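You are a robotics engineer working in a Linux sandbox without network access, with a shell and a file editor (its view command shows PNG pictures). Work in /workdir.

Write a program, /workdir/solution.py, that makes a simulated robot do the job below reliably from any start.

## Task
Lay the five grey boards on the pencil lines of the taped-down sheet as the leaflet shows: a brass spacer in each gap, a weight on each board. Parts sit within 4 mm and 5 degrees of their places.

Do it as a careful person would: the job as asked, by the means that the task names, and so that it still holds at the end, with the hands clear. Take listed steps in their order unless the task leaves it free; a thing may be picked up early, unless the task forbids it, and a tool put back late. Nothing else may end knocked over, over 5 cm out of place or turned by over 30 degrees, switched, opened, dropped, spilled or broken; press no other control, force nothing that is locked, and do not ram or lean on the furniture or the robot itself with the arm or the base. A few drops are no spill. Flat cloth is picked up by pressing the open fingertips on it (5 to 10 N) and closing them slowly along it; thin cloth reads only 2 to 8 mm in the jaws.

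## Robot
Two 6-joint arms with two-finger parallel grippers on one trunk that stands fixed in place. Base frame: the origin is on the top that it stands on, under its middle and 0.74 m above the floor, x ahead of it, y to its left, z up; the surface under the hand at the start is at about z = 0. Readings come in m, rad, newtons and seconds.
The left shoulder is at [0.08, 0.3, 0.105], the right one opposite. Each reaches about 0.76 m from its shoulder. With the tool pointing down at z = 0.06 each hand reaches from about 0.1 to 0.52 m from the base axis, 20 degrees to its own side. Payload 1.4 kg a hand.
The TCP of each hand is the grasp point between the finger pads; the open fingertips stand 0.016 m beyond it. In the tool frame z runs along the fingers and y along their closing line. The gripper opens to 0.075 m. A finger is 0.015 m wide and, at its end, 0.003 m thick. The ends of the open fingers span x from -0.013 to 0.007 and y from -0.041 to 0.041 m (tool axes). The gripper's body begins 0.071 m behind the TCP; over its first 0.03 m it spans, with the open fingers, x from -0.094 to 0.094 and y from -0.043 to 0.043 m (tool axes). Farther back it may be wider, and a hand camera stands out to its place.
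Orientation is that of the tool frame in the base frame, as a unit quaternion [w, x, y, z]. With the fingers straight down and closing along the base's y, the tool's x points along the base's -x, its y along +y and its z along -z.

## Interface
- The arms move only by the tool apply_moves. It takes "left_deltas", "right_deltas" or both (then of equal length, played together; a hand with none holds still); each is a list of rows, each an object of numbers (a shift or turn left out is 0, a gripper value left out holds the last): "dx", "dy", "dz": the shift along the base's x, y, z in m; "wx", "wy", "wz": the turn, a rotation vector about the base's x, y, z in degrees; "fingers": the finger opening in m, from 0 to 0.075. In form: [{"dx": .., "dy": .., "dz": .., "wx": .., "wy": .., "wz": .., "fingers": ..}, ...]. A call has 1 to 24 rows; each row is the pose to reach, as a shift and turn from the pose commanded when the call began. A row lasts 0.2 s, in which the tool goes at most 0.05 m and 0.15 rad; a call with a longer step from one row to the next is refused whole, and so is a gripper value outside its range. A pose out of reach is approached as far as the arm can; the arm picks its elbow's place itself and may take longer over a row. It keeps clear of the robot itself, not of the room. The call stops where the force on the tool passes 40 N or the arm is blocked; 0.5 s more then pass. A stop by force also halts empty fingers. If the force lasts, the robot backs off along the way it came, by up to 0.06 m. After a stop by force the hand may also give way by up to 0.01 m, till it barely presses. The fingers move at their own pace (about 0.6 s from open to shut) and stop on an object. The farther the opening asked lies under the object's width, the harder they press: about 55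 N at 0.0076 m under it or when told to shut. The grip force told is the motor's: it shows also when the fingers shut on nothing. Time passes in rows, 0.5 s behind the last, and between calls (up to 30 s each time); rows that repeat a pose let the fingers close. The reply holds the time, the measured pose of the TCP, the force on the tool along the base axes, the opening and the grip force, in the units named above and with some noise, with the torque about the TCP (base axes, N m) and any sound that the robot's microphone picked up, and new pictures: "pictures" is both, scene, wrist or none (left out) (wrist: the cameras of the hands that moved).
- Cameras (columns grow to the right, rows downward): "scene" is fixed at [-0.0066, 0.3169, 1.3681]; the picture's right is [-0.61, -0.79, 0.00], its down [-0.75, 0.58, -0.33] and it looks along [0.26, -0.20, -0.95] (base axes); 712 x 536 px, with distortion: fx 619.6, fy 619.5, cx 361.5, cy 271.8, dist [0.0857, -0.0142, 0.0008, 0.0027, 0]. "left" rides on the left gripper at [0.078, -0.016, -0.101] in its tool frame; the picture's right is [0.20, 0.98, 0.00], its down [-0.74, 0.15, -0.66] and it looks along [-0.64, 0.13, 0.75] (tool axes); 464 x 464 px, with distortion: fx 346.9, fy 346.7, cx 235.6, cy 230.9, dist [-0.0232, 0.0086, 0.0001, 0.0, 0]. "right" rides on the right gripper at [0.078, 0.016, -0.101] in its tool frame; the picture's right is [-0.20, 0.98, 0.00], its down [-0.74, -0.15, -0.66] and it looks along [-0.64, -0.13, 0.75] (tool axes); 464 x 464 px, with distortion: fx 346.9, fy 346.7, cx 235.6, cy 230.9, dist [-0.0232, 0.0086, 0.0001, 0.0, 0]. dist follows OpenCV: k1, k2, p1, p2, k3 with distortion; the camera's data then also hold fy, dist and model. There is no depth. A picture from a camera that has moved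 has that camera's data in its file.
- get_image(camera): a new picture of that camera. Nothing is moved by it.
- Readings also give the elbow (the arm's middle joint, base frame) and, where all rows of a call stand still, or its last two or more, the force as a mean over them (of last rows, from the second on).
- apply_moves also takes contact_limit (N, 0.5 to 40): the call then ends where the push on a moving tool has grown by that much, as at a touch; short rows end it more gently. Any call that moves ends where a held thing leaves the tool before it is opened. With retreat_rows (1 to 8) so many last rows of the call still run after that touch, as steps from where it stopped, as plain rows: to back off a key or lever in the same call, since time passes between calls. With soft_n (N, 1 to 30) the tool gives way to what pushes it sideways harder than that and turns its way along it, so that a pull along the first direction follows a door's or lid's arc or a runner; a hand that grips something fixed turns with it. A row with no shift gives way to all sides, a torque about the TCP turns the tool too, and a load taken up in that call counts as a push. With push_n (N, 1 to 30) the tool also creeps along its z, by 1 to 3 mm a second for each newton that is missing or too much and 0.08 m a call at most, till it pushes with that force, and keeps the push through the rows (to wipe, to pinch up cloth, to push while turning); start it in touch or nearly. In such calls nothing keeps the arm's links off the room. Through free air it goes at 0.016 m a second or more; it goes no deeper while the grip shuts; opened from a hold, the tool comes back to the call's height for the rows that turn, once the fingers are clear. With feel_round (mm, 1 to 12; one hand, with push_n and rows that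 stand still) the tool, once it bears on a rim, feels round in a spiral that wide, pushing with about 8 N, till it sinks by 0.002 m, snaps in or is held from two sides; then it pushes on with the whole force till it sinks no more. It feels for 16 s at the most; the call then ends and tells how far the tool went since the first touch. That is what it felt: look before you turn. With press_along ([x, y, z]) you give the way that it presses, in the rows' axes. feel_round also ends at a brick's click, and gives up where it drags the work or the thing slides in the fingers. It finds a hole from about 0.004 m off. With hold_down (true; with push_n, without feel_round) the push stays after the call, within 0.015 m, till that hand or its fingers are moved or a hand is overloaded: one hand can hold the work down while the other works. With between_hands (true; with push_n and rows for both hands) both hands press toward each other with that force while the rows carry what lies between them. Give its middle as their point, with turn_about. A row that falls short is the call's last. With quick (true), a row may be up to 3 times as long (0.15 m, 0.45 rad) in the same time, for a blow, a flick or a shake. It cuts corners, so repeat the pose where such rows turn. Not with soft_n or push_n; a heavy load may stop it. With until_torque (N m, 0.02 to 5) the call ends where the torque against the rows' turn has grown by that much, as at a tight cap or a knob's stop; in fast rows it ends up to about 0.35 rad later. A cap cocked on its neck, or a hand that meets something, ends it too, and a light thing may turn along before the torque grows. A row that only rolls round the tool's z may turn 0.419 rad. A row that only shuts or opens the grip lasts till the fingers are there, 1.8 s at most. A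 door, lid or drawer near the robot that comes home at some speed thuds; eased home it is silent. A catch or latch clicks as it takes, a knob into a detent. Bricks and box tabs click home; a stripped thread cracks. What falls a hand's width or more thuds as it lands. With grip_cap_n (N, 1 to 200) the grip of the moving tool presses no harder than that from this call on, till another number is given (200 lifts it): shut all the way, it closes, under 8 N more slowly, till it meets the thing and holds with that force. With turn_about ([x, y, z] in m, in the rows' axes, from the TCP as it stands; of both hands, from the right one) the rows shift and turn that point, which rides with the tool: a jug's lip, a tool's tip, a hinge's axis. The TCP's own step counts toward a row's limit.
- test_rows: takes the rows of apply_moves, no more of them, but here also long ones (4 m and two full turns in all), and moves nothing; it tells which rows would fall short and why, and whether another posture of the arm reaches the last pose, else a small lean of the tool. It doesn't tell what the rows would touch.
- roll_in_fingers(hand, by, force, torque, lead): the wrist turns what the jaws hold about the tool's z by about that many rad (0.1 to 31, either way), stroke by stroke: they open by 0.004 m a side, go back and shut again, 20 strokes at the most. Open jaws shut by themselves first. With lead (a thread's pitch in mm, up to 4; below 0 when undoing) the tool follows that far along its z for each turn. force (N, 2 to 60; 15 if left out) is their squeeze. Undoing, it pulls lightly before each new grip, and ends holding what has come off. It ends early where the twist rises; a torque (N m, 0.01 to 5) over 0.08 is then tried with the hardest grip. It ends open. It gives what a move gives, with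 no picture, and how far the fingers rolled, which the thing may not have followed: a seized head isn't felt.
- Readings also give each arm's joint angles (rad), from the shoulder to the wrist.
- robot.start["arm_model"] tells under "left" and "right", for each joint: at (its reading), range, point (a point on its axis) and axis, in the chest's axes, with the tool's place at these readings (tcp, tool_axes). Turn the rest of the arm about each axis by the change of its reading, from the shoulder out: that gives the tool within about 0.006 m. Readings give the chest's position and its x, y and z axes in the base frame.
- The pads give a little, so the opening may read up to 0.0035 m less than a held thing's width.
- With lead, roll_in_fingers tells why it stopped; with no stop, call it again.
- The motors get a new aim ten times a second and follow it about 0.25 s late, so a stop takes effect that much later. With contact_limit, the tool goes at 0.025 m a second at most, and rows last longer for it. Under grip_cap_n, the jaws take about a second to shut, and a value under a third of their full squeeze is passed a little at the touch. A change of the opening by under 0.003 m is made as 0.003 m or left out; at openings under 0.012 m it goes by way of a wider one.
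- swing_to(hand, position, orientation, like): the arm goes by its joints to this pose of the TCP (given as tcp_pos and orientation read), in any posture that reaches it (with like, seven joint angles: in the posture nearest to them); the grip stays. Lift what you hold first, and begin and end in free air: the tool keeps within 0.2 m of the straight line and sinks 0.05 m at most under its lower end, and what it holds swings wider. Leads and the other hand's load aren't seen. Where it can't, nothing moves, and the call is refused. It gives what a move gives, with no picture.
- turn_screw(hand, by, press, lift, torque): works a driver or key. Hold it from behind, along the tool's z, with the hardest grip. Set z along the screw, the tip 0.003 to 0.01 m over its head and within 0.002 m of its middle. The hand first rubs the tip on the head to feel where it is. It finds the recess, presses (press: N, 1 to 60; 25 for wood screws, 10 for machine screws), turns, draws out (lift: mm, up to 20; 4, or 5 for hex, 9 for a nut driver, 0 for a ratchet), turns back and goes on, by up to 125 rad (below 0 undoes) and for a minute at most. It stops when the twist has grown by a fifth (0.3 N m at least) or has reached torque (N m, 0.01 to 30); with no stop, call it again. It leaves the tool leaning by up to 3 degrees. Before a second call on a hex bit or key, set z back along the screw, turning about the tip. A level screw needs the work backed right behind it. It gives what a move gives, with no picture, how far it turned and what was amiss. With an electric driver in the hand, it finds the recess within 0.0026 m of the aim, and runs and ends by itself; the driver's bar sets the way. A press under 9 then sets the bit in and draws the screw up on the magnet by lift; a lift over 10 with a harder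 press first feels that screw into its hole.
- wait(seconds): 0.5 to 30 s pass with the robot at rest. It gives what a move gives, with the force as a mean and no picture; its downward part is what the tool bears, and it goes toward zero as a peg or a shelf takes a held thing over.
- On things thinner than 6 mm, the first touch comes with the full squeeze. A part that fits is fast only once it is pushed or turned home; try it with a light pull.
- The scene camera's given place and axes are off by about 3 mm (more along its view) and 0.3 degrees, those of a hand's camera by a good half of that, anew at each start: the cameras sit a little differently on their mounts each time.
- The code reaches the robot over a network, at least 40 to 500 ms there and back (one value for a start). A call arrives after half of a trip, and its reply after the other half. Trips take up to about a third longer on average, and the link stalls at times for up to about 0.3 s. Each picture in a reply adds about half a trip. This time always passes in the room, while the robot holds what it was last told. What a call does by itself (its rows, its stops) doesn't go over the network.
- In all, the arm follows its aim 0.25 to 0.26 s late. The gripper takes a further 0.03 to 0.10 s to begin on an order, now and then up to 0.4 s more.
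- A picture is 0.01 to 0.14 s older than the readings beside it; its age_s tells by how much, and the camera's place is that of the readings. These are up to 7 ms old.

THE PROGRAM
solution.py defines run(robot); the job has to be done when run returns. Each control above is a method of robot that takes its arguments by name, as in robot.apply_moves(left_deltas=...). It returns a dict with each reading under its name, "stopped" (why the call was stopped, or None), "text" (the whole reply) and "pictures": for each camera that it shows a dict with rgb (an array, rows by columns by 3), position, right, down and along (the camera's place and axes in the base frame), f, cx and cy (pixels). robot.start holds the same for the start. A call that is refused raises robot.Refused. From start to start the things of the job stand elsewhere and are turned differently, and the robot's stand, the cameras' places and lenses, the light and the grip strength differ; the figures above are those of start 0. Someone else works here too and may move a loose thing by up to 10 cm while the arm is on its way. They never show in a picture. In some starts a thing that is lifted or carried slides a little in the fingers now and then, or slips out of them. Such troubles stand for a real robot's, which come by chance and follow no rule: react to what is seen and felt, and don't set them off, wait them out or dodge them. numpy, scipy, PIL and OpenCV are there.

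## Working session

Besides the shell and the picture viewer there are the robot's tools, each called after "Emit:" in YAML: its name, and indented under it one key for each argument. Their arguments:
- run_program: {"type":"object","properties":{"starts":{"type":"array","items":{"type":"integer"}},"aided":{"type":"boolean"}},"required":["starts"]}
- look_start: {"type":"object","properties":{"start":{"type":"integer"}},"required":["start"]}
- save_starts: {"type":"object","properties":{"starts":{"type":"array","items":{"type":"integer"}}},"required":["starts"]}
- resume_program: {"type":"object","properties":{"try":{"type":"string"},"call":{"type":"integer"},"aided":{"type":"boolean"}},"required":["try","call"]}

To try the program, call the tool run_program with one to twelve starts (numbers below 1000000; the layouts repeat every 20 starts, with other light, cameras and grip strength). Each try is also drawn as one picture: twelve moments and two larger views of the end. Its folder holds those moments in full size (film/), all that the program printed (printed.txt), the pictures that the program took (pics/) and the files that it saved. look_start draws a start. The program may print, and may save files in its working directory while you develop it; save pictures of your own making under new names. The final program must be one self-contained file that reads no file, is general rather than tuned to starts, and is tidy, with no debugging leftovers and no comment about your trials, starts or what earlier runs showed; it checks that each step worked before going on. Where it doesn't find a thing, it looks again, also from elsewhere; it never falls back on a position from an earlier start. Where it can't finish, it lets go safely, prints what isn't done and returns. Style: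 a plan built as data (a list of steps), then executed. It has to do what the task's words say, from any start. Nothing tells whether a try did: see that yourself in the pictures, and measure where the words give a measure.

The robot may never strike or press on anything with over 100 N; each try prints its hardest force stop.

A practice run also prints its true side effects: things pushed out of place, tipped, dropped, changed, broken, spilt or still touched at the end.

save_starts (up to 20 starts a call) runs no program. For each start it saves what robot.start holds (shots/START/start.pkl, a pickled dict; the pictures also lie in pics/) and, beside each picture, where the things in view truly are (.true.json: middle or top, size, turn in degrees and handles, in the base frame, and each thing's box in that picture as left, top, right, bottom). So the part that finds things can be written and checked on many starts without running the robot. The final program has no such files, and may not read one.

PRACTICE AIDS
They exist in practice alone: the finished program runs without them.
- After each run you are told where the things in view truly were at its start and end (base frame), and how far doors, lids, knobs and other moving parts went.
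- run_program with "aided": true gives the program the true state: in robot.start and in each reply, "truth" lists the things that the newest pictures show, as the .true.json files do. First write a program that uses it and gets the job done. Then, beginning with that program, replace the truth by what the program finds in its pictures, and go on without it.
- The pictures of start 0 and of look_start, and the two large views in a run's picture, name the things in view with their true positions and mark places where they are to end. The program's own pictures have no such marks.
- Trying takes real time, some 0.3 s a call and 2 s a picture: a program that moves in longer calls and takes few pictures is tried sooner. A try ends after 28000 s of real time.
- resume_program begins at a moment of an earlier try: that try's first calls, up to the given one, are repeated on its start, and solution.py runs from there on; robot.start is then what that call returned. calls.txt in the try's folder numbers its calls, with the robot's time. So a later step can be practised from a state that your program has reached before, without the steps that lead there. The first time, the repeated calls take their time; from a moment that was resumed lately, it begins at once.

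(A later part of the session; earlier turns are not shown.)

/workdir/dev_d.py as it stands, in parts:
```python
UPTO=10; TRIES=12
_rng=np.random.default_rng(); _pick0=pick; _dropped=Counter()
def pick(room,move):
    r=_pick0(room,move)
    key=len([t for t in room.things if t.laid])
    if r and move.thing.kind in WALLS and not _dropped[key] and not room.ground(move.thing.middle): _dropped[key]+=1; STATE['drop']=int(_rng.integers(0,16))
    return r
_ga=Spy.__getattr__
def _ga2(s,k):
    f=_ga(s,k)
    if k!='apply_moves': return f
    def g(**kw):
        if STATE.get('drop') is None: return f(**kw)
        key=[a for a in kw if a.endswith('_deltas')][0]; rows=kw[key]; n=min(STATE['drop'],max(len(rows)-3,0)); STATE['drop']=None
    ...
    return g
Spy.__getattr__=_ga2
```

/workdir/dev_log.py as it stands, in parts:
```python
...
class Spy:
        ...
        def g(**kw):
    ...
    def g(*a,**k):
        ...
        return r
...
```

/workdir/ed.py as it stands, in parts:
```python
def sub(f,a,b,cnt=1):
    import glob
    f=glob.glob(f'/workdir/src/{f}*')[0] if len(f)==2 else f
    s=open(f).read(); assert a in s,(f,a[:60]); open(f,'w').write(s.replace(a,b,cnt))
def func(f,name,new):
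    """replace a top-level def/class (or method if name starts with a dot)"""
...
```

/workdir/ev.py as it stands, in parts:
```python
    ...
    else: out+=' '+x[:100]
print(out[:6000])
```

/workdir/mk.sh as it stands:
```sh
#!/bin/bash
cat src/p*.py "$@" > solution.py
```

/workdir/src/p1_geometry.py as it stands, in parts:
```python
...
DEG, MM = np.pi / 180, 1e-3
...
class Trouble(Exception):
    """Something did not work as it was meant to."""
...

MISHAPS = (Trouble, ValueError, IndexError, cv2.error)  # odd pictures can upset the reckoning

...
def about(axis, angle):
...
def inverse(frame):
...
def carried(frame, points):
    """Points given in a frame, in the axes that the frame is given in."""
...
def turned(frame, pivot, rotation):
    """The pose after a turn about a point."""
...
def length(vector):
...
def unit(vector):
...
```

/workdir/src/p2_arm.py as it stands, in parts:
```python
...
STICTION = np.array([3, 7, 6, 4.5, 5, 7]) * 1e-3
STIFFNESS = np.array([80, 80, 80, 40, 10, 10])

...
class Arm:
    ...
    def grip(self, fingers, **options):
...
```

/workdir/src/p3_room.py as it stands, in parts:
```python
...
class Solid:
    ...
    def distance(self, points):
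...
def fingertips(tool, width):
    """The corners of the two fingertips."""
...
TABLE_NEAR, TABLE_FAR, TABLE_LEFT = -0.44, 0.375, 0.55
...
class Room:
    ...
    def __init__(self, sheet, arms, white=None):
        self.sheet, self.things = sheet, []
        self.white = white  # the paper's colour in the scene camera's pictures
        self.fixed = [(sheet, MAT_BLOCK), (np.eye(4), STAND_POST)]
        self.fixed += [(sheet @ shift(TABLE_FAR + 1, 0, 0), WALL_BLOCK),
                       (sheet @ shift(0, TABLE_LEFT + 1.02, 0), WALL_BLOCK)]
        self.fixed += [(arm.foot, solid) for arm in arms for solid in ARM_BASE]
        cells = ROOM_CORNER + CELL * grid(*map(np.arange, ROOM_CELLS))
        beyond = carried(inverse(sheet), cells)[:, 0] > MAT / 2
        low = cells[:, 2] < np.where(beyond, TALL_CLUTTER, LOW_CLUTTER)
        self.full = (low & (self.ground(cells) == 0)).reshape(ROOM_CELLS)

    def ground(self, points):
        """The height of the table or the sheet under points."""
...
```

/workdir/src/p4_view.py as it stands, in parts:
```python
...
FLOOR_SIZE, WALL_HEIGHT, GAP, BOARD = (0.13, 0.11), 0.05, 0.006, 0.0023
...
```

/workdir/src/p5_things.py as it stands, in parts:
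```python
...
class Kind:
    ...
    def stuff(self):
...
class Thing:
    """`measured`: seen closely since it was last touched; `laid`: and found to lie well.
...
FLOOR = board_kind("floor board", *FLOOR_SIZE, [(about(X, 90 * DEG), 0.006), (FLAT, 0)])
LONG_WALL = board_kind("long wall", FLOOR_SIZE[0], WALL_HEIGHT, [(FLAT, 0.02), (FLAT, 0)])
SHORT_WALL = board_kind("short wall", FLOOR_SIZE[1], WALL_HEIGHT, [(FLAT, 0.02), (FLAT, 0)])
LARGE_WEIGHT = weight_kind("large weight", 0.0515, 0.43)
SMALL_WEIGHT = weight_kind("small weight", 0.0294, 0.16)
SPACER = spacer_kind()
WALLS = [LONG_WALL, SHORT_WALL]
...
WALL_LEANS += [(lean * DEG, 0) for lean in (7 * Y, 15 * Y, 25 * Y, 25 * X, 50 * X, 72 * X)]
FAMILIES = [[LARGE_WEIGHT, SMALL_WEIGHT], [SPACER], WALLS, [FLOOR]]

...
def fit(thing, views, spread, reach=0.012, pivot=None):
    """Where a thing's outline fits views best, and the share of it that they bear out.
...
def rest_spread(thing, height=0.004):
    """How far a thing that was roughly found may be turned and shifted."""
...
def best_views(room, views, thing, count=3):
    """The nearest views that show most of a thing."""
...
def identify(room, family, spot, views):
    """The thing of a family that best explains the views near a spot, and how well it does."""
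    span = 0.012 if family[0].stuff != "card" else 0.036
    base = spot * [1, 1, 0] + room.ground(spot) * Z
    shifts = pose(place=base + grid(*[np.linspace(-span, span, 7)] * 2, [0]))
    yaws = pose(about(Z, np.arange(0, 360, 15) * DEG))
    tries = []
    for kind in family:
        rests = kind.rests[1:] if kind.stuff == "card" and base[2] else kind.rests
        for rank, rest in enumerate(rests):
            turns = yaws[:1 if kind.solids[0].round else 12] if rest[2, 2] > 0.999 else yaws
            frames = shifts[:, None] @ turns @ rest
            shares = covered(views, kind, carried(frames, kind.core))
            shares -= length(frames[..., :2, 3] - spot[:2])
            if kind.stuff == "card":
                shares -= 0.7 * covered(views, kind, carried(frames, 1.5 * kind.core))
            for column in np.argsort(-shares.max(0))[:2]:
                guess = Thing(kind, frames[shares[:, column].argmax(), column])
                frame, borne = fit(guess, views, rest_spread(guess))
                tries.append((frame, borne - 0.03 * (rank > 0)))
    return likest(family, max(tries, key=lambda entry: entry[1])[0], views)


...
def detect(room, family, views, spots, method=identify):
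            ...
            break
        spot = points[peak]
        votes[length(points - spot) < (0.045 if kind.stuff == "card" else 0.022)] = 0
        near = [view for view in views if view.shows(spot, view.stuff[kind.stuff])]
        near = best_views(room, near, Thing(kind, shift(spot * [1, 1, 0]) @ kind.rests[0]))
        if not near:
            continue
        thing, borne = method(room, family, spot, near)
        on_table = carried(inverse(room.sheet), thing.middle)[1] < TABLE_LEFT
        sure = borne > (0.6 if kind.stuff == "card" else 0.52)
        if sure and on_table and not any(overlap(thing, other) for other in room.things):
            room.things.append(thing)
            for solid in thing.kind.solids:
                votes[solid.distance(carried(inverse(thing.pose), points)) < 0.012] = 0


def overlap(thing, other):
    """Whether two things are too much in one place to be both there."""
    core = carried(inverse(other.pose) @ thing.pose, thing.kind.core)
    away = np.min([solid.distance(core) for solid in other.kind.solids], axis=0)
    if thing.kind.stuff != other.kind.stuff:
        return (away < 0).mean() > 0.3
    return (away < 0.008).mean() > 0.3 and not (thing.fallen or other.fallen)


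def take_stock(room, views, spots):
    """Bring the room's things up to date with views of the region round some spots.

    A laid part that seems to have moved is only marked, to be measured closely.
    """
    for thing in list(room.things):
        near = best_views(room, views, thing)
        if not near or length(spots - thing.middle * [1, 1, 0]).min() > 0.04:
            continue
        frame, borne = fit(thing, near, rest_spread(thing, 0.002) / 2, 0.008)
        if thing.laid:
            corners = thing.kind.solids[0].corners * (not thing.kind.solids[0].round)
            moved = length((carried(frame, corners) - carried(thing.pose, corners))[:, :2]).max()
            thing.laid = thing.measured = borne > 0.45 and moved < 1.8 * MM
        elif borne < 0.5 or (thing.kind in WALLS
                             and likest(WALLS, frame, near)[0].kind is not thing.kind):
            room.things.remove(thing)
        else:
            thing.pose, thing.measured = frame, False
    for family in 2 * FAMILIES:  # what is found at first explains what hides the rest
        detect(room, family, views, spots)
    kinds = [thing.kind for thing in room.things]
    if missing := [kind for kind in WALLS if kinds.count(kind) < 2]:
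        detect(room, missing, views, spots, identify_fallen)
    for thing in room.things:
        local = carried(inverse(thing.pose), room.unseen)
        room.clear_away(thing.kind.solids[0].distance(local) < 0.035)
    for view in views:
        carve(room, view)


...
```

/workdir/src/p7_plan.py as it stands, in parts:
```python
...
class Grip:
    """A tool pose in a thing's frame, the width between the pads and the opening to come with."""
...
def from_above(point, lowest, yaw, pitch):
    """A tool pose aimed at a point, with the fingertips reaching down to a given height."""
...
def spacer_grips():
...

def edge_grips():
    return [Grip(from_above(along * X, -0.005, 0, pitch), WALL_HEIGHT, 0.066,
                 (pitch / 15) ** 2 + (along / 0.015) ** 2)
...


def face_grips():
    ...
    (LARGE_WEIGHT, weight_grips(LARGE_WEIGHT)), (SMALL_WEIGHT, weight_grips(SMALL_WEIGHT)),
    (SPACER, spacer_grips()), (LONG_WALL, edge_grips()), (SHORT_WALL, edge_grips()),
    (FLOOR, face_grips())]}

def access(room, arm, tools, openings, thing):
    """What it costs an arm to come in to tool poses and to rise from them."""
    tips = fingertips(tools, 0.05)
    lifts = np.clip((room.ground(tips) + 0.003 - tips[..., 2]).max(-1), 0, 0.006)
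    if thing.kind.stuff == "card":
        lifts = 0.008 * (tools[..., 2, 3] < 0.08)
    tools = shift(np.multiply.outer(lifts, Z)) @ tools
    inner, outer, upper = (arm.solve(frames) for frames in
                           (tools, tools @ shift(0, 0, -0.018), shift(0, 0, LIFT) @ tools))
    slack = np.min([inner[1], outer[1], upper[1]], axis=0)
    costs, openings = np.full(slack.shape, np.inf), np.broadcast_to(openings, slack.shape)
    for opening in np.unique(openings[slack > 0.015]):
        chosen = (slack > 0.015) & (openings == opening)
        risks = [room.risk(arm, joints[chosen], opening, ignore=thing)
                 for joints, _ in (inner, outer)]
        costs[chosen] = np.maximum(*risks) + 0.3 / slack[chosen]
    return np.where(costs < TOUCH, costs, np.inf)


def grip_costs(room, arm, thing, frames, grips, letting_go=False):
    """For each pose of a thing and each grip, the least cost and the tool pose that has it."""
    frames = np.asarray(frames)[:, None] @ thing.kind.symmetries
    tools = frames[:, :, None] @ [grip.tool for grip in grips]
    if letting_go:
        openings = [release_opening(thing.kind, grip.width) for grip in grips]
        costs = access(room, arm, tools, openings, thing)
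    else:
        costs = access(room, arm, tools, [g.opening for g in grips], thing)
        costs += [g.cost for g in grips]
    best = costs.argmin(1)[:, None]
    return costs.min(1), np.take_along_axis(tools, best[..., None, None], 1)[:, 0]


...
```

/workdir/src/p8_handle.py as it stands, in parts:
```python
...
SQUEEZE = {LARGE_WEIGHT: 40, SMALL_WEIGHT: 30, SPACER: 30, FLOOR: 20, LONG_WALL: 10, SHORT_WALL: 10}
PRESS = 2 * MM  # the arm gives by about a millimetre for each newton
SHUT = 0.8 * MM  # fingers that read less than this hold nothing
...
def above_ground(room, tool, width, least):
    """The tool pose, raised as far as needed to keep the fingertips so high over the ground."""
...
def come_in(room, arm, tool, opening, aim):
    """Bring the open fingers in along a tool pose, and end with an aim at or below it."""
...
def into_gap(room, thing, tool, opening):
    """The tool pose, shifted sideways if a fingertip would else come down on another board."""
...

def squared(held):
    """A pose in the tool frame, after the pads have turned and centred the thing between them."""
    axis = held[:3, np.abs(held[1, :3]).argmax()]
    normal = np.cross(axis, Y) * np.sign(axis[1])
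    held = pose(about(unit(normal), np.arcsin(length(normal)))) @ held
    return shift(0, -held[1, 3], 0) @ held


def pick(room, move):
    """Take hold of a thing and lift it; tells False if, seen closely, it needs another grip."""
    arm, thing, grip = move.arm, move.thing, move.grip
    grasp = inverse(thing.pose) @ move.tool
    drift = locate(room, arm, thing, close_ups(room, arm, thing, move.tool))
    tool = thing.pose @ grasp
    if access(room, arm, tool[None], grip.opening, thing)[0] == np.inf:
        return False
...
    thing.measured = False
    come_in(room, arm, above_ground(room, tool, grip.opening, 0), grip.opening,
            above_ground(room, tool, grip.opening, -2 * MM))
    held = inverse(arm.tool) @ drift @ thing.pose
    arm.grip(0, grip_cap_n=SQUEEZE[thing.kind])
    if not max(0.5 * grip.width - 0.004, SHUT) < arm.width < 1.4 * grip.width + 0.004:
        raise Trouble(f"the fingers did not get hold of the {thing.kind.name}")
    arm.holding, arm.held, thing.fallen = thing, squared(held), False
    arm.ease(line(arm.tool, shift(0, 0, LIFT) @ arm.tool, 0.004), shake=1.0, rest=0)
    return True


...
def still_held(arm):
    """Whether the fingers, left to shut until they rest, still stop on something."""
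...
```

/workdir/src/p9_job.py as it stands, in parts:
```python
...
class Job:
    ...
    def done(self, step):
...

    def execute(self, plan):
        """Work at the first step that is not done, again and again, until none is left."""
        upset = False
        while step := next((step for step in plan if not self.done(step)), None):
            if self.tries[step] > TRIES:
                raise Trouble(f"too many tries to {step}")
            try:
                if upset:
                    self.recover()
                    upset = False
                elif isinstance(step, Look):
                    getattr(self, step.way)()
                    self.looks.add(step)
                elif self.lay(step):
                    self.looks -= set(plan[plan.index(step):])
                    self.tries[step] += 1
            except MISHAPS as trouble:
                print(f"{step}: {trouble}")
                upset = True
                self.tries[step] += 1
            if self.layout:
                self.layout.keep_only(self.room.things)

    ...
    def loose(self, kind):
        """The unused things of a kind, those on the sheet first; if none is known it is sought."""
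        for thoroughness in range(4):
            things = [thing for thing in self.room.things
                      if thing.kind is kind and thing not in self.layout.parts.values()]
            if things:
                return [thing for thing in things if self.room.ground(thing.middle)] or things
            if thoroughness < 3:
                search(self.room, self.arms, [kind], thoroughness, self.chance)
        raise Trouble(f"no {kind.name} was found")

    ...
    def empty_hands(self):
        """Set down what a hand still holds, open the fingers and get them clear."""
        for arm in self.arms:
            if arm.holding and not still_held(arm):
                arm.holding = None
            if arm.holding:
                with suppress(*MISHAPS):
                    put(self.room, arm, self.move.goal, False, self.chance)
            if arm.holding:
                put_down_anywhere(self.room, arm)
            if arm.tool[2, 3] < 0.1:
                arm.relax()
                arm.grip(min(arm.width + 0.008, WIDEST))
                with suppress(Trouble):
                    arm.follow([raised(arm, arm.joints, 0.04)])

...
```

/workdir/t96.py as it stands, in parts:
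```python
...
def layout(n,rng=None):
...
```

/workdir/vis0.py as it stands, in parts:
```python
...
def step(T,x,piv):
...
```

```bash
cd /workdir && export OMP_NUM_THREADS=1 && cat > /tmp/e.py <<'EOF'
import sys; sys.path.insert(0,'/workdir')
from ed import *
sub('p2','[80, 80, 80, 40, 10, 10]','[80, 80, 80, 10, 10, 10]')
sub('p1','''MISHAPS = (''','''class Missing(Trouble):
    """A thing was sought all over the table in vain."""


MISHAPS = (''')
sub('p3','''        self.sheet, self.things = sheet, []
''','''        self.sheet, self.things = sheet, []
        self.snags = np.zeros((0, 3))  # where the fingers have failed to take hold
''')
sub('p5','''FAMILIES = [[''','''NUMBERS = {FLOOR: 1, LONG_WALL: 2, SHORT_WALL: 2, LARGE_WEIGHT: 1, SMALL_WEIGHT: 4, SPACER: 4}
FAMILIES = [[''')
func('p5','likest','''
def lacking(kind, things):
    return sum(thing.kind is kind for thing in things) < NUMBERS[kind]


def likest(family, frame, views, others):
    """The thing of a family that fits best about a pose, and how well.

    In doubt it is of a kind that the other things lack, and else a wall is short.
    """
    tries = []
    for kind in family:
        thing = Thing(kind, frame)
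        thing.pose, borne = fit(thing, views, rest_spread(thing))
        tries.append((borne + 0.15 * lacking(kind, others) - 0.05 * (kind is LONG_WALL), thing, borne))
    return max(tries, key=lambda entry: entry[0])[1:]
''')
sub('p5','''        tries.append((borne + 0.15 * lacking(kind, others) - 0.05 * (kind is LONG_WALL), thing, borne))''','''        favour = 0.15 * lacking(kind, others) - 0.05 * (kind is LONG_WALL)
        tries.append((borne + favour, thing, borne))''')
sub('p5','''entry[1])[0], views)''','''entry[1])[0], views, room.things)''')
sub('p5','''        elif borne < 0.5 or (thing.kind in WALLS
                             and likest(WALLS, frame, near)[0].kind is not thing.kind):
            room.things.remove(thing)''','''        elif borne < 0.5 or (thing.kind in WALLS
                             and likest(WALLS, frame, near, others)[0].kind is not thing.kind):
            room.things.remove(thing)''')
sub('p5','''        near = best_views(room, views, thing)
        if not near or''','''        near, others = best_views(room, views, thing), set(room.things) - {thing}
        if not near or''')
sub('p5','''    kinds = [thing.kind for thing in room.things]
    if missing := [kind for kind in WALLS if kinds.count(kind) < 2]:''','''    if missing := [kind for kind in WALLS if lacking(kind, room.things)]:''')
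sub('p5','''        on_table = carried(inverse(room.sheet), thing.middle)[1] < TABLE_LEFT
        sure = borne > (0.6 if kind.stuff == "card" else 0.52)
        if sure and on_table and not any(overlap(thing, other) for other in room.things):
            room.things.append(thing)
            for solid''','''        if borne > (0.6 if kind.stuff == "card" else 0.52) and admit(room, thing):
            for solid''')
func('p5','overlap','''
def overlap(thing, other):
    """The share of a thing that lies in another one, or close by it if they are of one stuff."""
    core = carried(inverse(other.pose) @ thing.pose, thing.kind.core)
    away = np.min([solid.distance(core) for solid in other.kind.solids], axis=0)
    return (away < (0.008 if thing.kind.stuff == other.kind.stuff else 0)).mean()


def admit(room, thing):
    """Add a thing to the room if it can be where it seems to be; tells whether it can.

    A fallen wall may lie on other boards. A loose one that it wholly covers is that wall itself.
    """
    x, y, _ = carried(inverse(room.sheet), thing.middle)
    rivals = [other for other in room.things if not thing.fallen or other.kind.stuff != "card"]
    if x < TABLE_NEAR or y > TABLE_LEFT or any(overlap(thing, other) > 0.3 for other in rivals):
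        return False
    room.things = [other for other in room.things if other.laid or overlap(other, thing) < 0.9]
    room.things.append(thing)
    return True
''')
sub('p7','''def edge_grips():
    return [Grip(from_above(along * X, -0.005, 0, pitch), WALL_HEIGHT, 0.066,
                 (pitch / 15) ** 2 + (along / 0.015) ** 2)
            for along in np.linspace(-0.045, 0.045, 7) for pitch in range(-30, 41, 10)]''','''def edge_grips(kind):
    end = kind.solids[0].size[0] / 2 - 0.012
    return [Grip(from_above(along * X, -0.005, 0, pitch), WALL_HEIGHT, 0.066,
                 (pitch / 15) ** 2 + min((along / 0.015) ** 2, 7))
            for along in (-end, -0.03, -0.015, 0, 0.015, 0.03, end) for pitch in range(-30, 41, 10)]''')
sub('p7','''    (SPACER, spacer_grips()), (LONG_WALL, edge_grips()), (SHORT_WALL, edge_grips()),
    (FLOOR, face_grips())]}''','''    (LONG_WALL, edge_grips(LONG_WALL)), (SHORT_WALL, edge_grips(SHORT_WALL)),
    (SPACER, spacer_grips()), (FLOOR, face_grips())]}''')
sub('p7','''        lifts = 0.008 * (tools[..., 2, 3] < 0.08)''','''        lifts = np.where(room.ground(tools[..., :3, 3]), 0.008 * (tools[..., 2, 3] < 0.08), lifts)''')
sub('p7','''        costs += [g.cost for g in grips]''','''        snags = length(tools[..., None, :3, 3] - room.snags) / 0.025
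        costs += [g.cost for g in grips] + 25 * np.exp(-snags ** 2).sum(-1)''')
sub('p8','''def squared(held):''','''def levelled(tool, opening):
    """The tool pose, rolled about its lower fingertip so that the upper one reaches deeper."""
    tips, roll = fingertips(tool, opening), np.clip(tool[2, 1], -0.12, 0.12)
    return turned(tool, tips[tips[:, 2].argmin()], about(unit(np.cross(Z, tool[:3, 1])), roll))


def squared(held):''')
sub('p8','''    tool = drift @ (into_gap(room, thing, tool, grip.opening) if thing.kind in WALLS else tool)
    thing.measured = False
    come_in(room, arm, above_ground(room, tool, grip.opening, 0), grip.opening,
            above_ground(room, tool, grip.opening, -2 * MM))
    held = inverse(arm.tool) @ drift @ thing.pose
    arm.grip(0, grip_cap_n=SQUEEZE[thing.kind])
    if not max(0.5 * grip.width - 0.004, SHUT) < arm.width < 1.4 * grip.width + 0.004:
        raise Trouble(f"the fingers did not get hold of the {thing.kind.name}")
''','''    if thing.kind in WALLS:
        tool = levelled(into_gap(room, thing, tool, grip.opening), grip.opening)
    tool, thing.measured = drift @ tool, False
    try:
        come_in(room, arm, above_ground(room, tool, grip.opening, 0), grip.opening,
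                above_ground(room, tool, grip.opening, -PRESS))
        held = inverse(arm.tool) @ drift @ thing.pose
        arm.grip(0, grip_cap_n=SQUEEZE[thing.kind])
        if not max(0.5 * grip.width - 0.004, SHUT) < arm.width < 1.4 * grip.width + 0.004:
            raise Trouble(f"the fingers did not get hold of the {thing.kind.name}")
    except Trouble:
        room.snags = np.vstack([room.snags, tool[:3, 3]])
        raise
''')
sub('p9','''    def execute(self, plan):
        """Work at the first step that is not done, again and again, until none is left."""
        upset = False
        while step := next((step for step in plan if not self.done(step)), None):''','''    def next_step(self, plan):
        """The first step that is not done; but a wall lost on its way may cover laid boards."""
        left = [step for step in plan if not self.done(step)]
        urgent = [step for step in left if isinstance(step, Lay) and step.kind in WALLS
                  and self.tries[step] and step not in self.layout.parts]
        return next(iter(urgent[::-1] + left), None)

    def execute(self, plan):
        """Work at the next step, again and again, until none is left."""
        upset = False
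        while step := self.next_step(plan):''')
sub('p9','''                upset = True
                self.tries[step] += 1''','''                upset = True
                self.tries[step] += 5 if isinstance(trouble, Missing) else 1''')
sub('p9','raise Trouble(f"no {kind.name} was found")','raise Missing(f"no {kind.name} was found")')
sub('p9','''            if arm.holding and not still_held(arm):
                arm.holding = None''','''            if arm.holding and not still_held(arm):
                self.room.things.remove(arm.holding)
                arm.holding = None''')
EOF
python /tmp/e.py; ./mk.sh dev_log.py dev_d.py && python -c "import solution" && (python t96.py 0 20 2 > o1.txt & python t96.py 1 20 2 > o2.txt; wait; cat o1.txt o2.txt) && python t97.py 029_start174 | head -1; cat t96.py
```

```text
0  fboR22 lweR2 lwaL11 lwaL11 swaL12 swaL10 sspL4 sspR4 sspR9 sspL28 sweR3 sweR3 sweR3 sweR3 12s
2  fboR14 lweL3 lwaL11 lwaL11 swaL11 swaL10 sspL3 sspL4 sspR4 sspL8 sweL1 sweL3 sweR3 sweR3 13s
4  fboR11 lweR1 lwaL11 lwaL11 swaL11 swaL10 sspR3 sspR3 sspR3 sspR3 sweR3 sweR3 sweR3 sweR3 13s
6  fboR8 lweR2 lwaL10 lwaL12 swaL10 swaL14 sspL3 sspR10 sspR3 sspR19L3 sweL1 sweL3 sweR1 sweR3 22s
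8  fboR22 lweR3 lwaL11 lwaL11 swaL12 swaL10 sspL4 sspR10 ssp- ssp- sweR3 sweL4 swe- swe- 6s
10  fboR16 lweR3 lwaL12 lwaL11 swaL13 swaL11 sspR4 sspR7 sspR11 sspR16 sweR2 sweR2 sweR2 sweR5 12s
12  fboR22 lweR2 lwaL11 lwaL11 swaL12 swaL10 sspR4 sspR4 sspR3 sspR23 sweR3 sweR3 sweR2 sweR3 15s
14  fboR14 lweL1 lwaL11 lwaL11 swaL11 swaL10 sspL4 sspL6 sspR4 sspR30 sweL2 sweL3 sweR2 sweR3 14s
16  fboR9 lweR2 lwaL11 lwaL10 swaL11 swaL13 sspL3 sspL4 sspR5 sspR14 sweR2 sweR3 sweR1 sweR2 16s
18  fboR13 lweR2 lwaL11 lwaL11 swaL11 swaL10 sspR3 sspR4 sspL5 sspL16 sweR2 sweR2 sweR3 sweR3 13s
1  fboR14 lweL1 lwaL11 lwaL11 swaL11 swaL10 sspL3 sspL4 sspR8 sspR20 sweL2 sweL6 sweR3 sweR3 13s
3  fboR14 lwe- lwaL11 lwaL11 swaL11 swaL10 sspL5 sspL8 ssp- ssp- sweL2 sweR6 swe- swe- 6s
5  fboR10 lweL2 lwaL11 lwaL12 swaL11 swaL11 sspL3 sspL10 sspR22 sspL54 sweL1 sweL2 sweL3 sweR5 14s
7  fboR9 lweL2 lwaL11 lwaL11 swaL11 swaL10 sspL3 sspL8 sspR5 sspL9 sweL1 sweL2 sweR2 sweR3 17s
9  fboR22 lweR2 lwaL11 lwaL11 swaL12 swaL10 sspR4 sspR5 sspR4 sspR37 sweL2 sweL2 sweR1 swe- 11s
11  fboR10 lweL2 lwaL11 lwaL13 swaL11 swaL11 sspL3 sspL3 sspL5 sspR17L2 sweL1 sweL1 sweL3 sweR12 24s
13  fboR10 lweL2 lwaL11 lwaL13 swaL11 swaL11 sspL4 sspL4 sspL10 sspR36 sweL2 sweL1 sweR3 sweR8 14s
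15  fboR22 lweR3 lwaL11 lwaL11 swaL12 swaL10 sspR4 sspR4 sspR3 sspR5 sweL2 sweR3 sweR2 sweR2 15s
17  fboR8 lweR3 lwaL11 lwaL11 swaL10 swaL13 sspL3 sspL3 sspR4 sspL12 sweL2 sweL2 sweR2 sweR4 16s
19  fboR10 lweL2 lwaL11 lwaL13 swaL11 swaL11 sspL3 sspL3 sspL4 sspL5 sweL2 sweL3 sweR3 sweR4 14s
5 14 10
# offline planning over true layouts (optionally with things shifted at random)
from dl import *
wh=lambda a,g:np.zeros(len(g))
def layout(n,rng=None):
    job=Job(FakeRobot(n)); sheet=shift(*SHEETS[n%20],SHEET_HEIGHT); room=job.room=Room(sheet,job.arms); job.layout=Layout(sheet)
    ref=jobat('026_start149',691) if not hasattr(layout,'ref') else layout.ref; layout.ref=ref
    for a,b in zip(job.arms,ref.arms):
        a.sight=b.sight; a.joints=a.aim=rest_posture(a)
        if rng: a.errors=USUAL_ERRORS+ERROR_SPREAD*np.clip(rng.normal(size=ERROR_SPREAD.shape),-1.7,1.7)*[[1],[0],[0],[0],[.5],[1]]
        a.tool=a.tool_at(a.joints)
    for t in alltruth(n):
        if t['name'] not in KN: continue
        k=KN[t['name']]; R=about(Z,(t['yaw']+90)*DEG)
        if k is FLOOR: R=R@about(X,90*DEG)
        th=Thing(k,pose(R)); th.pose[:3,3]+=t['centre']-bbmid(th); room.things.append(th)
    c=ROOM_CORNER+CELL*grid(*map(np.arange,ROOM_CELLS))-sheet[:3,3]*[1,1,0]
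    full=(c[:,0]>.262+(c[:,2]-.133)*.45)&(abs(c[:,1]-.03)<.21)&(c[:,2]<.28)|(abs(c[:,0]+.045)<.012)&(abs(c[:,1]+.535)<.065)&(c[:,2]<.12)|(c[:,1]<-.65)&(c[:,2]<.1)
    room.full=full.reshape(ROOM_CELLS)
    for th in room.things if rng else ():
        for _ in range(10*(th.kind.stuff!='card')):
            P=shift(about(Z,rng.uniform(0,7))@X*rng.uniform(.02,.1))@th.pose@pose(about(Z,rng.uniform(0,7))); P[2,3]=0; pts=balls_on(Thing(th.kind,P).hulls())[:,:3]*[1,1,0]+.01*Z
            if room.clearance(pts,th).min()>.006 and room.intrusion(pts+.05*Z,.02)==0: th.pose=P; break
    return job
def plan(job):
    s=''
    for step in [x for x in PLAN if isinstance(x,Lay)]:
        goal=job.layout.goal(step); s+=' '+step.kind.name[0]+step.kind.name.split()[-1][:2]
        for _ in range(4):
            things=[t for t in job.room.things if t.kind is step.kind and not t.laid]; things=[t for t in things if job.room.ground(t.middle)] or things
            if not things: s+='-'; th=Thing(step.kind,goal); job.room.things.append(th); break
            try: m=best_move(job.room,job.arms,things,goal,wh)
            except Trouble: th=things[0]; s+='NOWAY%s'%(th.middle[:2]*1e3).round(); break
            th=m.thing; s+='%s%.0f'%(m.arm.name[0].upper(),m.cost)
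            w=best_way(job.room,m.arm,m.arm.solve(standoff(m.arm,m.tool)[None])[0][0],m.grip.opening)[0]
            if w>60: s+='(way%.0f)'%w
            if m.cost>60: s+='%s'%(th.middle[:2]*1e3).round()
            th.pose=m.goal
            if m.final: break
        th.pose=goal; th.laid=True; job.layout.parts[step]=th
    return s
if __name__=='__main__':
    for n in range(*map(int,sys.argv[1:4])):
        t=time.time(); print(n,plan(layout(n,np.random.default_rng(n) if n>=20 else None)),'%.0fs'%(time.time()-t),flush=True)
```

```bash
cd /workdir && sed -i 's/integers(0,16)/integers(3,14)/; s/TRIES=12/TRIES=9/' dev_d.py && ./mk.sh dev_log.py dev_d.py && python -c "import solution" && rm runs/034_start215/data.pkl; df -h . | tail -1
```

```text
/dev/vda        252G  5.6G   76G   7% /
```

Emit:
run_program:
  starts: [231,262,243,227,253,217]
  aided: true

```text
start 231: the program ran to its end; ended at 834 s after 383 calls; force stops 0; side effects: none; picture: runs/035_start231/film.png
truly, at the start (base frame, m): grey floor board middle [0.515, -0.1, 0.061], turned 0.0 degrees; long wall board middle [0.476, 0.593, 0.021], turned -91.0 degrees; long wall board middle [0.472, 0.5, 0.021], turned -92.0 degrees; short wall board middle [0.318, 0.585, 0.021], turned -83.0 degrees; short wall board middle [0.312, 0.491, 0.021], turned -90.0 degrees; brass spacer middle [0.337, -0.015, 0.021], turned 35.0 degrees; brass spacer middle [0.179, -0.152, 0.012], turned -105.0 degrees; brass spacer middle [0.439, -0.114, 0.012], turned -178.0 degrees; brass spacer middle [0.401, -0.183, 0.012], turned -90.0 degrees; large iron weight middle [0.426, -0.01, 0.022], turned 66.0 degrees; small iron weight middle [0.234, -0.05, 0.022], turned -173.0 degrees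; small iron weight middle [0.433, 0.071, 0.022], turned -10.0 degrees; small iron weight middle [0.649, -0.028, 0.022], turned 133.0 degrees; small iron weight middle [0.537, 0.014, 0.022], turned -41.0 degrees; six-sided bottom board middle [0.33, -0.275, 0.059], turned -180.0 degrees; pressing pad middle [0.465, -0.275, 0.015], turned -90.0 degrees
truly, at the end (base frame, m): grey floor board middle [0.374, 0.261, 0.013], turned -90.0 degrees; long wall board middle [0.375, 0.348, 0.013], turned -90.0 degrees; long wall board middle [0.375, 0.173, 0.013], turned -90.0 degrees; short wall board middle [0.276, 0.259, 0.013], turned 180.0 degrees; short wall board middle [0.472, 0.262, 0.013], turned -180.0 degrees; brass spacer middle [0.337, -0.015, 0.021], turned 35.0 degrees; brass spacer middle [0.179, -0.152, 0.012], turned -105.0 degrees; brass spacer middle [0.439, -0.114, 0.012], turned -178.0 degrees; brass spacer middle [0.401, -0.183, 0.012], turned -90.0 degrees; large iron weight middle [0.376, 0.26, 0.036], turned 70.0 degrees; small iron weight middle [0.234, -0.05, 0.022], turned -173.0 degrees; small iron weight middle [0.433, 0.071, 0.022], turned -10.0 degrees; small iron weight middle [0.649, -0.028, 0.022], turned 133.0 degrees; small iron weight middle [0.537, 0.014, 0.022], turned -41.0 degrees; small wall board middle [0.31, -0.415, 0.029], turned -90.0 degrees; small wall board middle [0.346, -0.415, 0.029], turned -90.0 degrees

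start 262: the program ran to its end; ended at 1371 s after 587 calls; force stops 0; side effects: none; picture: runs/035_start262/film.png
truly, at the start (base frame, m): grey floor board middle [0.515, -0.2, 0.061], turned 0.0 degrees; long wall board middle [0.472, 0.49, 0.021], turned -88.0 degrees; long wall board middle [0.472, 0.4, 0.021], turned -92.0 degrees; short wall board middle [0.322, 0.49, 0.021], turned -91.0 degrees; short wall board middle [0.327, 0.396, 0.021], turned -92.0 degrees; brass spacer middle [0.442, -0.244, 0.012], turned 53.0 degrees; brass spacer middle [0.11, -0.135, 0.012], turned 141.0 degrees; brass spacer middle [0.297, -0.018, 0.014], turned -100.0 degrees; brass spacer middle [0.212, -0.037, 0.012], turned -44.0 degrees; large iron weight middle [0.492, -0.059, 0.022], turned -100.0 degrees; small iron weight middle [0.408, -0.137, 0.022], turned -115.0 degrees; small iron weight middle [0.598, -0.109, 0.022], turned 178.0 degrees; small iron weight middle [0.623, -0.248, 0.022], turned -71.0 degrees; small iron weight middle [0.128, -0.009, 0.022], turned 86.0 degrees; six-sided bottom board middle [0.33, -0.375, 0.059], turned -180.0 degrees; pressing pad middle [0.465, -0.375, 0.015], turned -90.0 degrees
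truly, at the end (base frame, m): grey floor board middle [0.374, 0.159, 0.013], turned -90.0 degrees; long wall board middle [0.373, 0.248, 0.013], turned -90.0 degrees; long wall board middle [0.374, 0.072, 0.013], turned -90.0 degrees; short wall board middle [0.47, 0.16, 0.013], turned -180.0 degrees; short wall board middle [0.277, 0.158, 0.013], turned 180.0 degrees; brass spacer middle [0.442, -0.244, 0.012], turned 53.0 degrees; brass spacer middle [0.11, -0.135, 0.012], turned 141.0 degrees; brass spacer middle [0.297, -0.018, 0.014], turned -100.0 degrees; brass spacer middle [0.212, -0.037, 0.012], turned -44.0 degrees; large iron weight middle [0.376, 0.159, 0.036], turned -97.0 degrees; small iron weight middle [0.408, -0.137, 0.022], turned -115.0 degrees; small iron weight middle [0.598, -0.109, 0.022], turned 178.0 degrees; small iron weight middle [0.623, -0.248, 0.022], turned -71.0 degrees; small iron weight middle [0.128, -0.009, 0.022], turned 86.0 degrees; small wall board middle [0.31, -0.515, 0.029], turned -90.0 degrees; six-sided bottom board middle [0.33, -0.375, 0.059], turned -180.0 degrees

start 243: the program ran to its end; ended at 740 s after 333 calls; force stops 0; side effects: none; picture: runs/035_start243/film.png
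truly, at the start (base frame, m): grey floor board middle [0.515, -0.2, 0.061], turned 0.0 degrees; long wall board middle [0.472, 0.49, 0.021], turned -88.0 degrees; long wall board middle [0.472, 0.4, 0.021], turned -92.0 degrees; short wall board middle [0.314, 0.492, 0.021], turned -85.0 degrees; short wall board middle [0.313, 0.405, 0.021], turned -87.0 degrees; brass spacer middle [0.147, -0.164, 0.012], turned 87.0 degrees; brass spacer middle [0.367, -0.034, 0.013], turned -141.0 degrees; brass spacer middle [0.266, -0.148, 0.019], turned 103.0 degrees; brass spacer middle [0.625, -0.176, 0.012], turned 168.0 degrees; large iron weight middle [0.529, -0.09, 0.022], turned -96.0 degrees; small iron weight middle [0.457, -0.061, 0.022], turned 68.0 degrees; small iron weight middle [0.399, -0.266, 0.022], turned -40.0 degrees; small iron weight middle [0.189, -0.11, 0.022], turned -151.0 degrees; small iron weight middle [0.437, -0.118, 0.022], turned 15.0 degrees; six-sided bottom board middle [0.33, -0.375, 0.059], turned -180.0 degrees; pressing pad middle [0.465, -0.375, 0.015], turned -90.0 degrees
truly, at the end (base frame, m): grey floor board middle [0.375, 0.161, 0.013], turned -90.0 degrees; long wall board middle [0.474, 0.526, 0.012], turned -88.0 degrees; long wall board middle [0.326, 0.428, 0.018], turned -90.0 degrees; short wall board middle [0.314, 0.492, 0.021], turned -85.0 degrees; short wall board middle [0.311, 0.422, 0.018], turned -90.0 degrees; brass spacer middle [0.147, -0.164, 0.012], turned 87.0 degrees; brass spacer middle [0.367, -0.034, 0.013], turned -141.0 degrees; brass spacer middle [0.266, -0.148, 0.019], turned 103.0 degrees; brass spacer middle [0.625, -0.176, 0.012], turned 168.0 degrees; large iron weight middle [0.374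, 0.161, 0.036], turned -67.0 degrees; small iron weight middle [0.457, -0.061, 0.022], turned 68.0 degrees; small iron weight middle [0.399, -0.266, 0.022], turned -40.0 degrees; small iron weight middle [0.189, -0.11, 0.022], turned -151.0 degrees; small iron weight middle [0.391, -0.174, 0.022], turned 15.0 degrees; small wall board middle [0.31, -0.515, 0.029], turned -90.0 degrees; six-sided bottom board middle [0.33, -0.375, 0.059], turned -180.0 degrees

start 227: the program ran to its end; ended at 714 s after 371 calls; force stops 0; side effects: none; picture: runs/035_start227/film.png
truly, at the start (base frame, m): grey floor board middle [0.465, -0.15, 0.061], turned 0.0 degrees; long wall board middle [0.429, 0.533, 0.021], turned -86.0 degrees; long wall board middle [0.419, 0.451, 0.021], turned -96.0 degrees; short wall board middle [0.279, 0.535, 0.021], turned -84.0 degrees; short wall board middle [0.272, 0.45, 0.021], turned -87.0 degrees; brass spacer middle [0.171, 0.037, 0.012], turned -100.0 degrees; brass spacer middle [0.152, -0.081, 0.012], turned 55.0 degrees; brass spacer middle [0.317, -0.087, 0.012], turned -180.0 degrees; large iron weight middle [0.438, -0.038, 0.022], turned -102.0 degrees; small iron weight middle [0.372, -0.147, 0.022], turned -1.0 degrees; small iron weight middle [0.357, -0.086, 0.022], turned -133.0 degrees; small iron weight middle [0.35, 0.018, 0.022], turned 8.0 degrees; pressing pad middle [0.415, -0.325, 0.015], turned -90.0 degrees; six-sided bottom board middle [0.28, -0.325, 0.059], turned -180.0 degrees; small wall board middle [0.404, -0.465, 0.029], turned -90.0 degrees; small wall board middle [0.368, -0.465, 0.029], turned -90.0 degrees
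truly, at the end (base frame, m): grey floor board middle [0.325, 0.209, 0.013], turned -90.0 degrees; long wall board middle [0.464, 0.575, 0.012], turned -96.0 degrees; long wall board middle [0.325, 0.121, 0.013], turned -90.0 degrees; short wall board middle [0.279, 0.535, 0.021], turned -84.0 degrees; short wall board middle [0.272, 0.45, 0.021], turned -87.0 degrees; brass spacer middle [0.171, 0.037, 0.012], turned -100.0 degrees; brass spacer middle [0.152, -0.081, 0.012], turned 55.0 degrees; brass spacer middle [0.317, -0.087, 0.012], turned -180.0 degrees; brass spacer middle [0.549, -0.101, 0.012], turned -123.0 degrees; large iron weight middle [0.326, 0.211, 0.036], turned -76.0 degrees; small iron weight middle [0.29, -0.219, 0.022], turned 168.0 degrees; six-sided bottom board middle [0.28, -0.325, 0.059], turned -180.0 degrees; pressing pad middle [0.415, -0.325, 0.015], turned -90.0 degrees; red corner block middle [0.26, -0.85, 0.028], turned 4.0 degrees

start 253: the program ran to its end; ended at 647 s after 318 calls; force stops 0; side effects: none; picture: runs/035_start253/film.png
truly, at the start (base frame, m): grey floor board middle [0.515, -0.1, 0.061], turned 0.0 degrees; long wall board middle [0.478, 0.583, 0.021], turned -93.0 degrees; long wall board middle [0.467, 0.503, 0.021], turned -88.0 degrees; short wall board middle [0.33, 0.584, 0.021], turned -94.0 degrees; short wall board middle [0.321, 0.499, 0.021], turned -87.0 degrees; brass spacer middle [0.693, -0.102, 0.012], turned -66.0 degrees; brass spacer middle [0.106, -0.099, 0.012], turned -34.0 degrees; brass spacer middle [0.422, -0.098, 0.012], turned -61.0 degrees; brass spacer middle [0.317, -0.127, 0.021], turned -26.0 degrees; large iron weight middle [0.492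, 0.04, 0.022], turned 157.0 degrees; small iron weight middle [0.395, 0.056, 0.022], turned 139.0 degrees; small iron weight middle [0.16, 0.153, 0.022], turned -180.0 degrees; small iron weight middle [0.643, -0.027, 0.022], turned 41.0 degrees; small iron weight middle [0.388, -0.173, 0.022], turned -172.0 degrees; six-sided bottom board middle [0.33, -0.275, 0.059], turned -180.0 degrees; pressing pad middle [0.465, -0.275, 0.015], turned -90.0 degrees
truly, at the end (base frame, m): grey floor board middle [0.374, 0.26, 0.013], turned -90.0 degrees; long wall board middle [0.466, 0.452, 0.006], turned -85.0 degrees; long wall board middle [0.374, 0.173, 0.013], turned -90.0 degrees; short wall board middle [0.33, 0.584, 0.021], turned -94.0 degrees; short wall board middle [0.321, 0.499, 0.021], turned -87.0 degrees; brass spacer middle [0.693, -0.102, 0.012], turned -66.0 degrees; brass spacer middle [0.106, -0.099, 0.012], turned -34.0 degrees; brass spacer middle [0.422, -0.098, 0.012], turned -61.0 degrees; brass spacer middle [0.317, -0.127, 0.021], turned -26.0 degrees; large iron weight middle [0.375, 0.259, 0.036], turned 151.0 degrees; small iron weight middle [0.395, 0.056, 0.022], turned 139.0 degrees; small iron weight middle [0.16, 0.153, 0.022], turned -180.0 degrees; small iron weight middle [0.643, -0.027, 0.022], turned 41.0 degrees; small iron weight middle [0.388, -0.173, 0.022], turned -172.0 degrees; small wall board middle [0.31, -0.415, 0.029], turned -90.0 degrees; small wall board middle [0.346, -0.415, 0.029], turned -90.0 degrees

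start 217: the program ran to its end; ended at 853 s after 394 calls; force stops 0; side effects: none; picture: runs/035_start217/film.png
truly, at the start (base frame, m): grey floor board middle [0.415, -0.15, 0.061], turned 0.0 degrees; long wall board middle [0.372, 0.54, 0.021], turned -88.0 degrees; long wall board middle [0.372, 0.45, 0.021], turned -92.0 degrees; short wall board middle [0.222, 0.54, 0.021], turned -91.0 degrees; short wall board middle [0.22, 0.457, 0.021], turned -87.0 degrees; brass spacer middle [0.493, -0.032, 0.012], turned -153.0 degrees; brass spacer middle [0.338, -0.023, 0.012], turned -113.0 degrees; brass spacer middle [0.086, -0.108, 0.012], turned 99.0 degrees; brass spacer middle [0.348, -0.157, 0.012], turned 91.0 degrees; large iron weight middle [0.497, -0.23, 0.022], turned -23.0 degrees; small iron weight middle [0.574, -0.056, 0.022], turned -178.0 degrees; small iron weight middle [0.265, -0.249, 0.022], turned 105.0 degrees; small iron weight middle [0.297, -0.088, 0.022], turned 91.0 degrees; small iron weight middle [0.04, 0.12, 0.022], turned -23.0 degrees; pressing pad middle [0.365, -0.325, 0.015], turned -90.0 degrees; leaflet middle [0.544, 0.24, 0.133], turned -90.0 degrees
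truly, at the end (base frame, m): grey floor board middle [0.274, 0.21, 0.013], turned -90.0 degrees; long wall board middle [0.274, 0.296, 0.013], turned -90.0 degrees; long wall board middle [0.275, 0.122, 0.013], turned -90.0 degrees; short wall board middle [0.371, 0.212, 0.013], turned -180.0 degrees; short wall board middle [0.177, 0.213, 0.013], turned 0.0 degrees; brass spacer middle [0.493, -0.032, 0.012], turned -153.0 degrees; brass spacer middle [0.338, -0.023, 0.012], turned -113.0 degrees; brass spacer middle [0.086, -0.108, 0.012], turned 99.0 degrees; brass spacer middle [0.348, -0.157, 0.012], turned 91.0 degrees; large iron weight middle [0.275, 0.209, 0.036], turned 25.0 degrees; small iron weight middle [0.574, -0.056, 0.022], turned -178.0 degrees; small iron weight middle [0.265, -0.249, 0.022], turned 105.0 degrees; small iron weight middle [0.297, -0.088, 0.022], turned 91.0 degrees; small iron weight middle [0.04, 0.12, 0.022], turned -23.0 degrees; small wall board middle [0.21, -0.465, 0.029], turned -90.0 degrees; small wall board middle [0.246, -0.465, 0.029], turned -90.0 degrees
```

```bash
cd /workdir && cat > evs.sh <<'EOF'
#!/bin/bash
# evs.sh RUNPREFIX starts... : trouble lines only
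p=$1; shift
for s in "$@"; do echo "== $s"; python ev.py ${p}_start$s 0 99999 40 | sed -E -e 's/the left arm stopped short \(dropped\)//g' -e 's/=> ([0-9.]*) \[[^]]*\] \[[^]]*\]/=>\1/g' -e 's/NOWAY (left|right) \[[^]]*\] \[[^]]*\]/NW/g' -e 's/<[0-9]+ TEXT None heard: thud[^>]*>/thud/g' -e 's/PRINT //g; s/the (left|right) //g; s/the fingers did not get hold of the [a-z]* [a-z]*/nohold/g; s/ is not where it was thought to be/ gone/g' | grep -E "!|END|CRASH" | cut -c1-${W:-260}; done
EOF
chmod +x evs.sh; sed -i 's/out\[:6000\]/out[:int(__import__("os").environ.get("N",30000))]/' ev.py; ./evs.sh 035 231 262 243 227 253 217
```

```text
== 231
173 lowaR: Lc11t20w50 l63(.93,1mm,0°) w49.3 thud !DROP 8 ! stock14
215 lowaL: Lc15t20w50 l75(.92,1mm,0°) w49.3 !DROP 7 ! stock14
263 shwaF: Lc46t10w50 l87(.93,1mm,0°) w49.7 !DROP 10 ! stock14 !fallen short wall [406.9 351.0 16.0] t0
310 shwaN: Lc13t10w50 l101(.94,0mm,0°) w49.7 !DROP 5 ! stock14
333 shwaN: Lc17t5w50 l107(.89,1mm,0°) !fingers met something stock14
376 REVIEW stock14 flagged !All steps are done. END 122 views
== 262
206 lowaR: Lc12t10w50 l69(.93,1mm,1°) w49.1 !DROP 5 ! stock14 !fallen long wall [515.3 497.7 21.5] t16
249 lowaL: Lc18t26w50 l81(.90,3mm,1°) w49.1 thud !DROP 10 ! stock14 !fallen long wall [440.2 438.4 14.6] t17
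271 lowaL: Lc28t19w50 l87(.86,1mm,1°) !fingers met something stock14 !fallen long wall [440.2 437.7 14.8] t17
292 lowaL: Lc36t26w50 l93(.85,1mm,0°) !hand is held up by something stock14 !fallen long wall [440.0 437.9 14.7] t17
312 lowaL: Lc42t20w50 l99(.83,1mm,0°) !fingers met something stock14 !fallen long wall [439.7 438.7 14.5] t17 !fallen short wall [324.4 472.5 18.8] t28
331 lowaL: Lc49t20w50 l105(.85,1mm,0°) !nohold stock14 !fallen long wall [439.4 441.0 7.9] t0 !fallen short wall [322.6 469.5 18.4] t24
351 lowaL: Lc48t10w50 l111(.88,1mm,0°) !fingers met something stock14 !fallen long wall [439.7 440.9 7.1] t0 !fallen short wall [322.4 469.6 18.7] t23
398 shwaF: Lc51t0w50 l123(.94,2mm,2°) w49.6 !DROP 7 ! stock14 !fallen short wall [322.4 469.6 18.7] t23
418 shwaF: Lc56t10w50 l129(.93,1mm,0°) !fingers met something stock14 !fallen short wall [319.4 468.1 18.7] t20
436 shwaF: Lc63t23w50 l135(.91,1mm,0°) w49.3 <446 STOP stopped in row 24 (left hand): the > !arm stopped short (stopped in row 24 (left hand): the held th <447 STOP stopped in row 1 (left hand): the h> !arm stopped short (stopped in row 1 (left hand): the held
509 shwaN: Lc28t6w50 l152(.91,1mm,0°) w49.0 thud !DROP 3 ! stock14
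528 shwaN: Lc29t28w50 l158(.91,1mm,0°) w49.1 p160(.46,1mm,2°) p161(.47,1mm,1°) !the short wall cannot be set down as it is held stock14 l167(.58,1mm,1°) =>0.69
568 REVIEW stock14 flagged 8 l174(.59,0mm,0°) =>0.66 !All steps are done. END 176 views
== 243
190 lowaR: Lc14t20w50 l66(.86,0mm,1°) w49.6 thud !DROP 6 ! stock13
211 lowaR: Lc13t10w50 l72(.82,1mm,0°) !nohold <223 TEXT None left hand out of reach, approa> !arm stopped short (out of reach) stock13 !fallen long wall [471.7 487.5 20.7] t1
234 lowaR: Lc16t1w50 l78(.89,2mm,1°) !hand is held up by something stock13 !fallen long wall [475.0 520.6 13.7] t22 !fallen long wall [324.5 430.9 16.8] t18
258 lowaR: Lc52t20w50 l86(.92,1mm,0°) !hand is held up by something stock13 !fallen long wall [475.0 519.7 14.2] t22 !fallen long wall [324.5 430.9 16.8] t20
278 lowaR: Lc38t20w50 l92(.92,0mm,0°) !hand is held up by something stock13 !fallen long wall [475.0 519.7 14.2] t22 !fallen long wall [324.7 425.1 17.7] t25
298 lowaR: !no way was found to move a long wall stock13 !fallen long wall [475.0 519.7 14.2] t22 !fallen long wall [325.0 425.0 17.4] t25
309 lowaR: !no way was found to move a long wall stock13 !fallen long wall [474.4 521.2 13.9] t22 !fallen long wall [325.0 425.0 17.4] t25
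320 lowaR: Lc36t27w50 l106(.91,1mm,0°) !hand is held up by something !too many tries to lay long wall (right). !lay long wall (right), lay long wall (left), lay short wall (far), lay END 108 views
== 227
224 lowaR: Lc15t10w50 l76(.93,1mm,0°) w49.5 thud !DROP 3 ! stock14 !fallen long wall [469.8 585.0 13.7] t24
243 lowaR: Lc20t30w50 l82(.91,2mm,1°) w49.3 <255 STOP stopped in row 18 (left hand): the > !arm stopped short (stopped in row 18 (left hand): the held th stock14 !fallen long wall [469.8 585.0 13.7] t24
292 lowaL: !no way was found to move a long wall stock14 !fallen long wall [470.8 585.0 12.7] t24
303 lowaL: !no way was found to move a long wall stock14 !fallen long wall [471.6 584.5 12.5] t24
311 lowaL: !no way was found to move a long wall stock14 !fallen long wall [471.0 584.6 12.7] t24
319 lowaL: !no way was found to move a long wall stock14 !fallen long wall [471.1 585.1 12.4] t24
327 lowaL: !no way was found to move a long wall stock15 !fallen long wall [470.7 585.7 12.4] t24
335 lowaL: !no way was found to move a long wall stock15 !fallen long wall [470.6 585.6 12.5] t24
343 lowaL: !no way was found to move a long wall stock15 !fallen long wall [471.5 585.3 12.2] t24
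351 lowaL: !no way was found to move a long wall stock15 !fallen long wall [470.3 584.9 13.0] t24
359 lowaL: !no way was found to move a long wall stock15 !fallen long wall [471.2 584.5 12.3] t24
370 lowaL: !no way was found to move a long wall !too many tries to lay long wall (left). !lay long wall (left), lay short wall (far), lay short wall (near), rev END 131 views
== 253
191 lowaR: Lc12t20w50 l67(.92,2mm,0°) w49.6 thud !DROP 8 ! stock14
233 lowaL: !no way was found to move a long wall stock14
244 lowaL: !no way was found to move a long wall stock14
252 lowaL: !no way was found to move a long wall stock14
260 lowaL: !no way was found to move a long wall stock14
268 lowaL: !no way was found to move a long wall stock14
276 lowaL: !no way was found to move a long wall stock14
284 lowaL: !no way was found to move a long wall stock14
292 lowaL: !no way was found to move a long wall stock14
303 lowaL: !no way was found to move a long wall stock14
314 lowaL: !no way was found to move a long wall !too many tries to lay long wall (left). !lay long wall (left), lay short wall (far), lay short wall (near), rev END 115 views
== 217
187 lowaR: Lc10t10w50 l64(.86,1mm,1°) w49.4 thud !DROP 4 ! stock14
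233 lowaL: Lc23t10w50 l76(.93,1mm,0°) w49.4 thud !DROP 13 ! stock14
278 shwaF: Lc24t30w50 l88(.92,1mm,0°) w49.7 thud !DROP 11 ! stock14
322 shwaN: Lc24t23w50 l100(.93,1mm,0°) !fingers met something stock14
342 shwaN: Lc31t23w50 l106(.90,0mm,1°) w49.2 thud !DROP 6 ! stock14
387 REVIEW stock14 flagged !All steps are done. END 121 views
```

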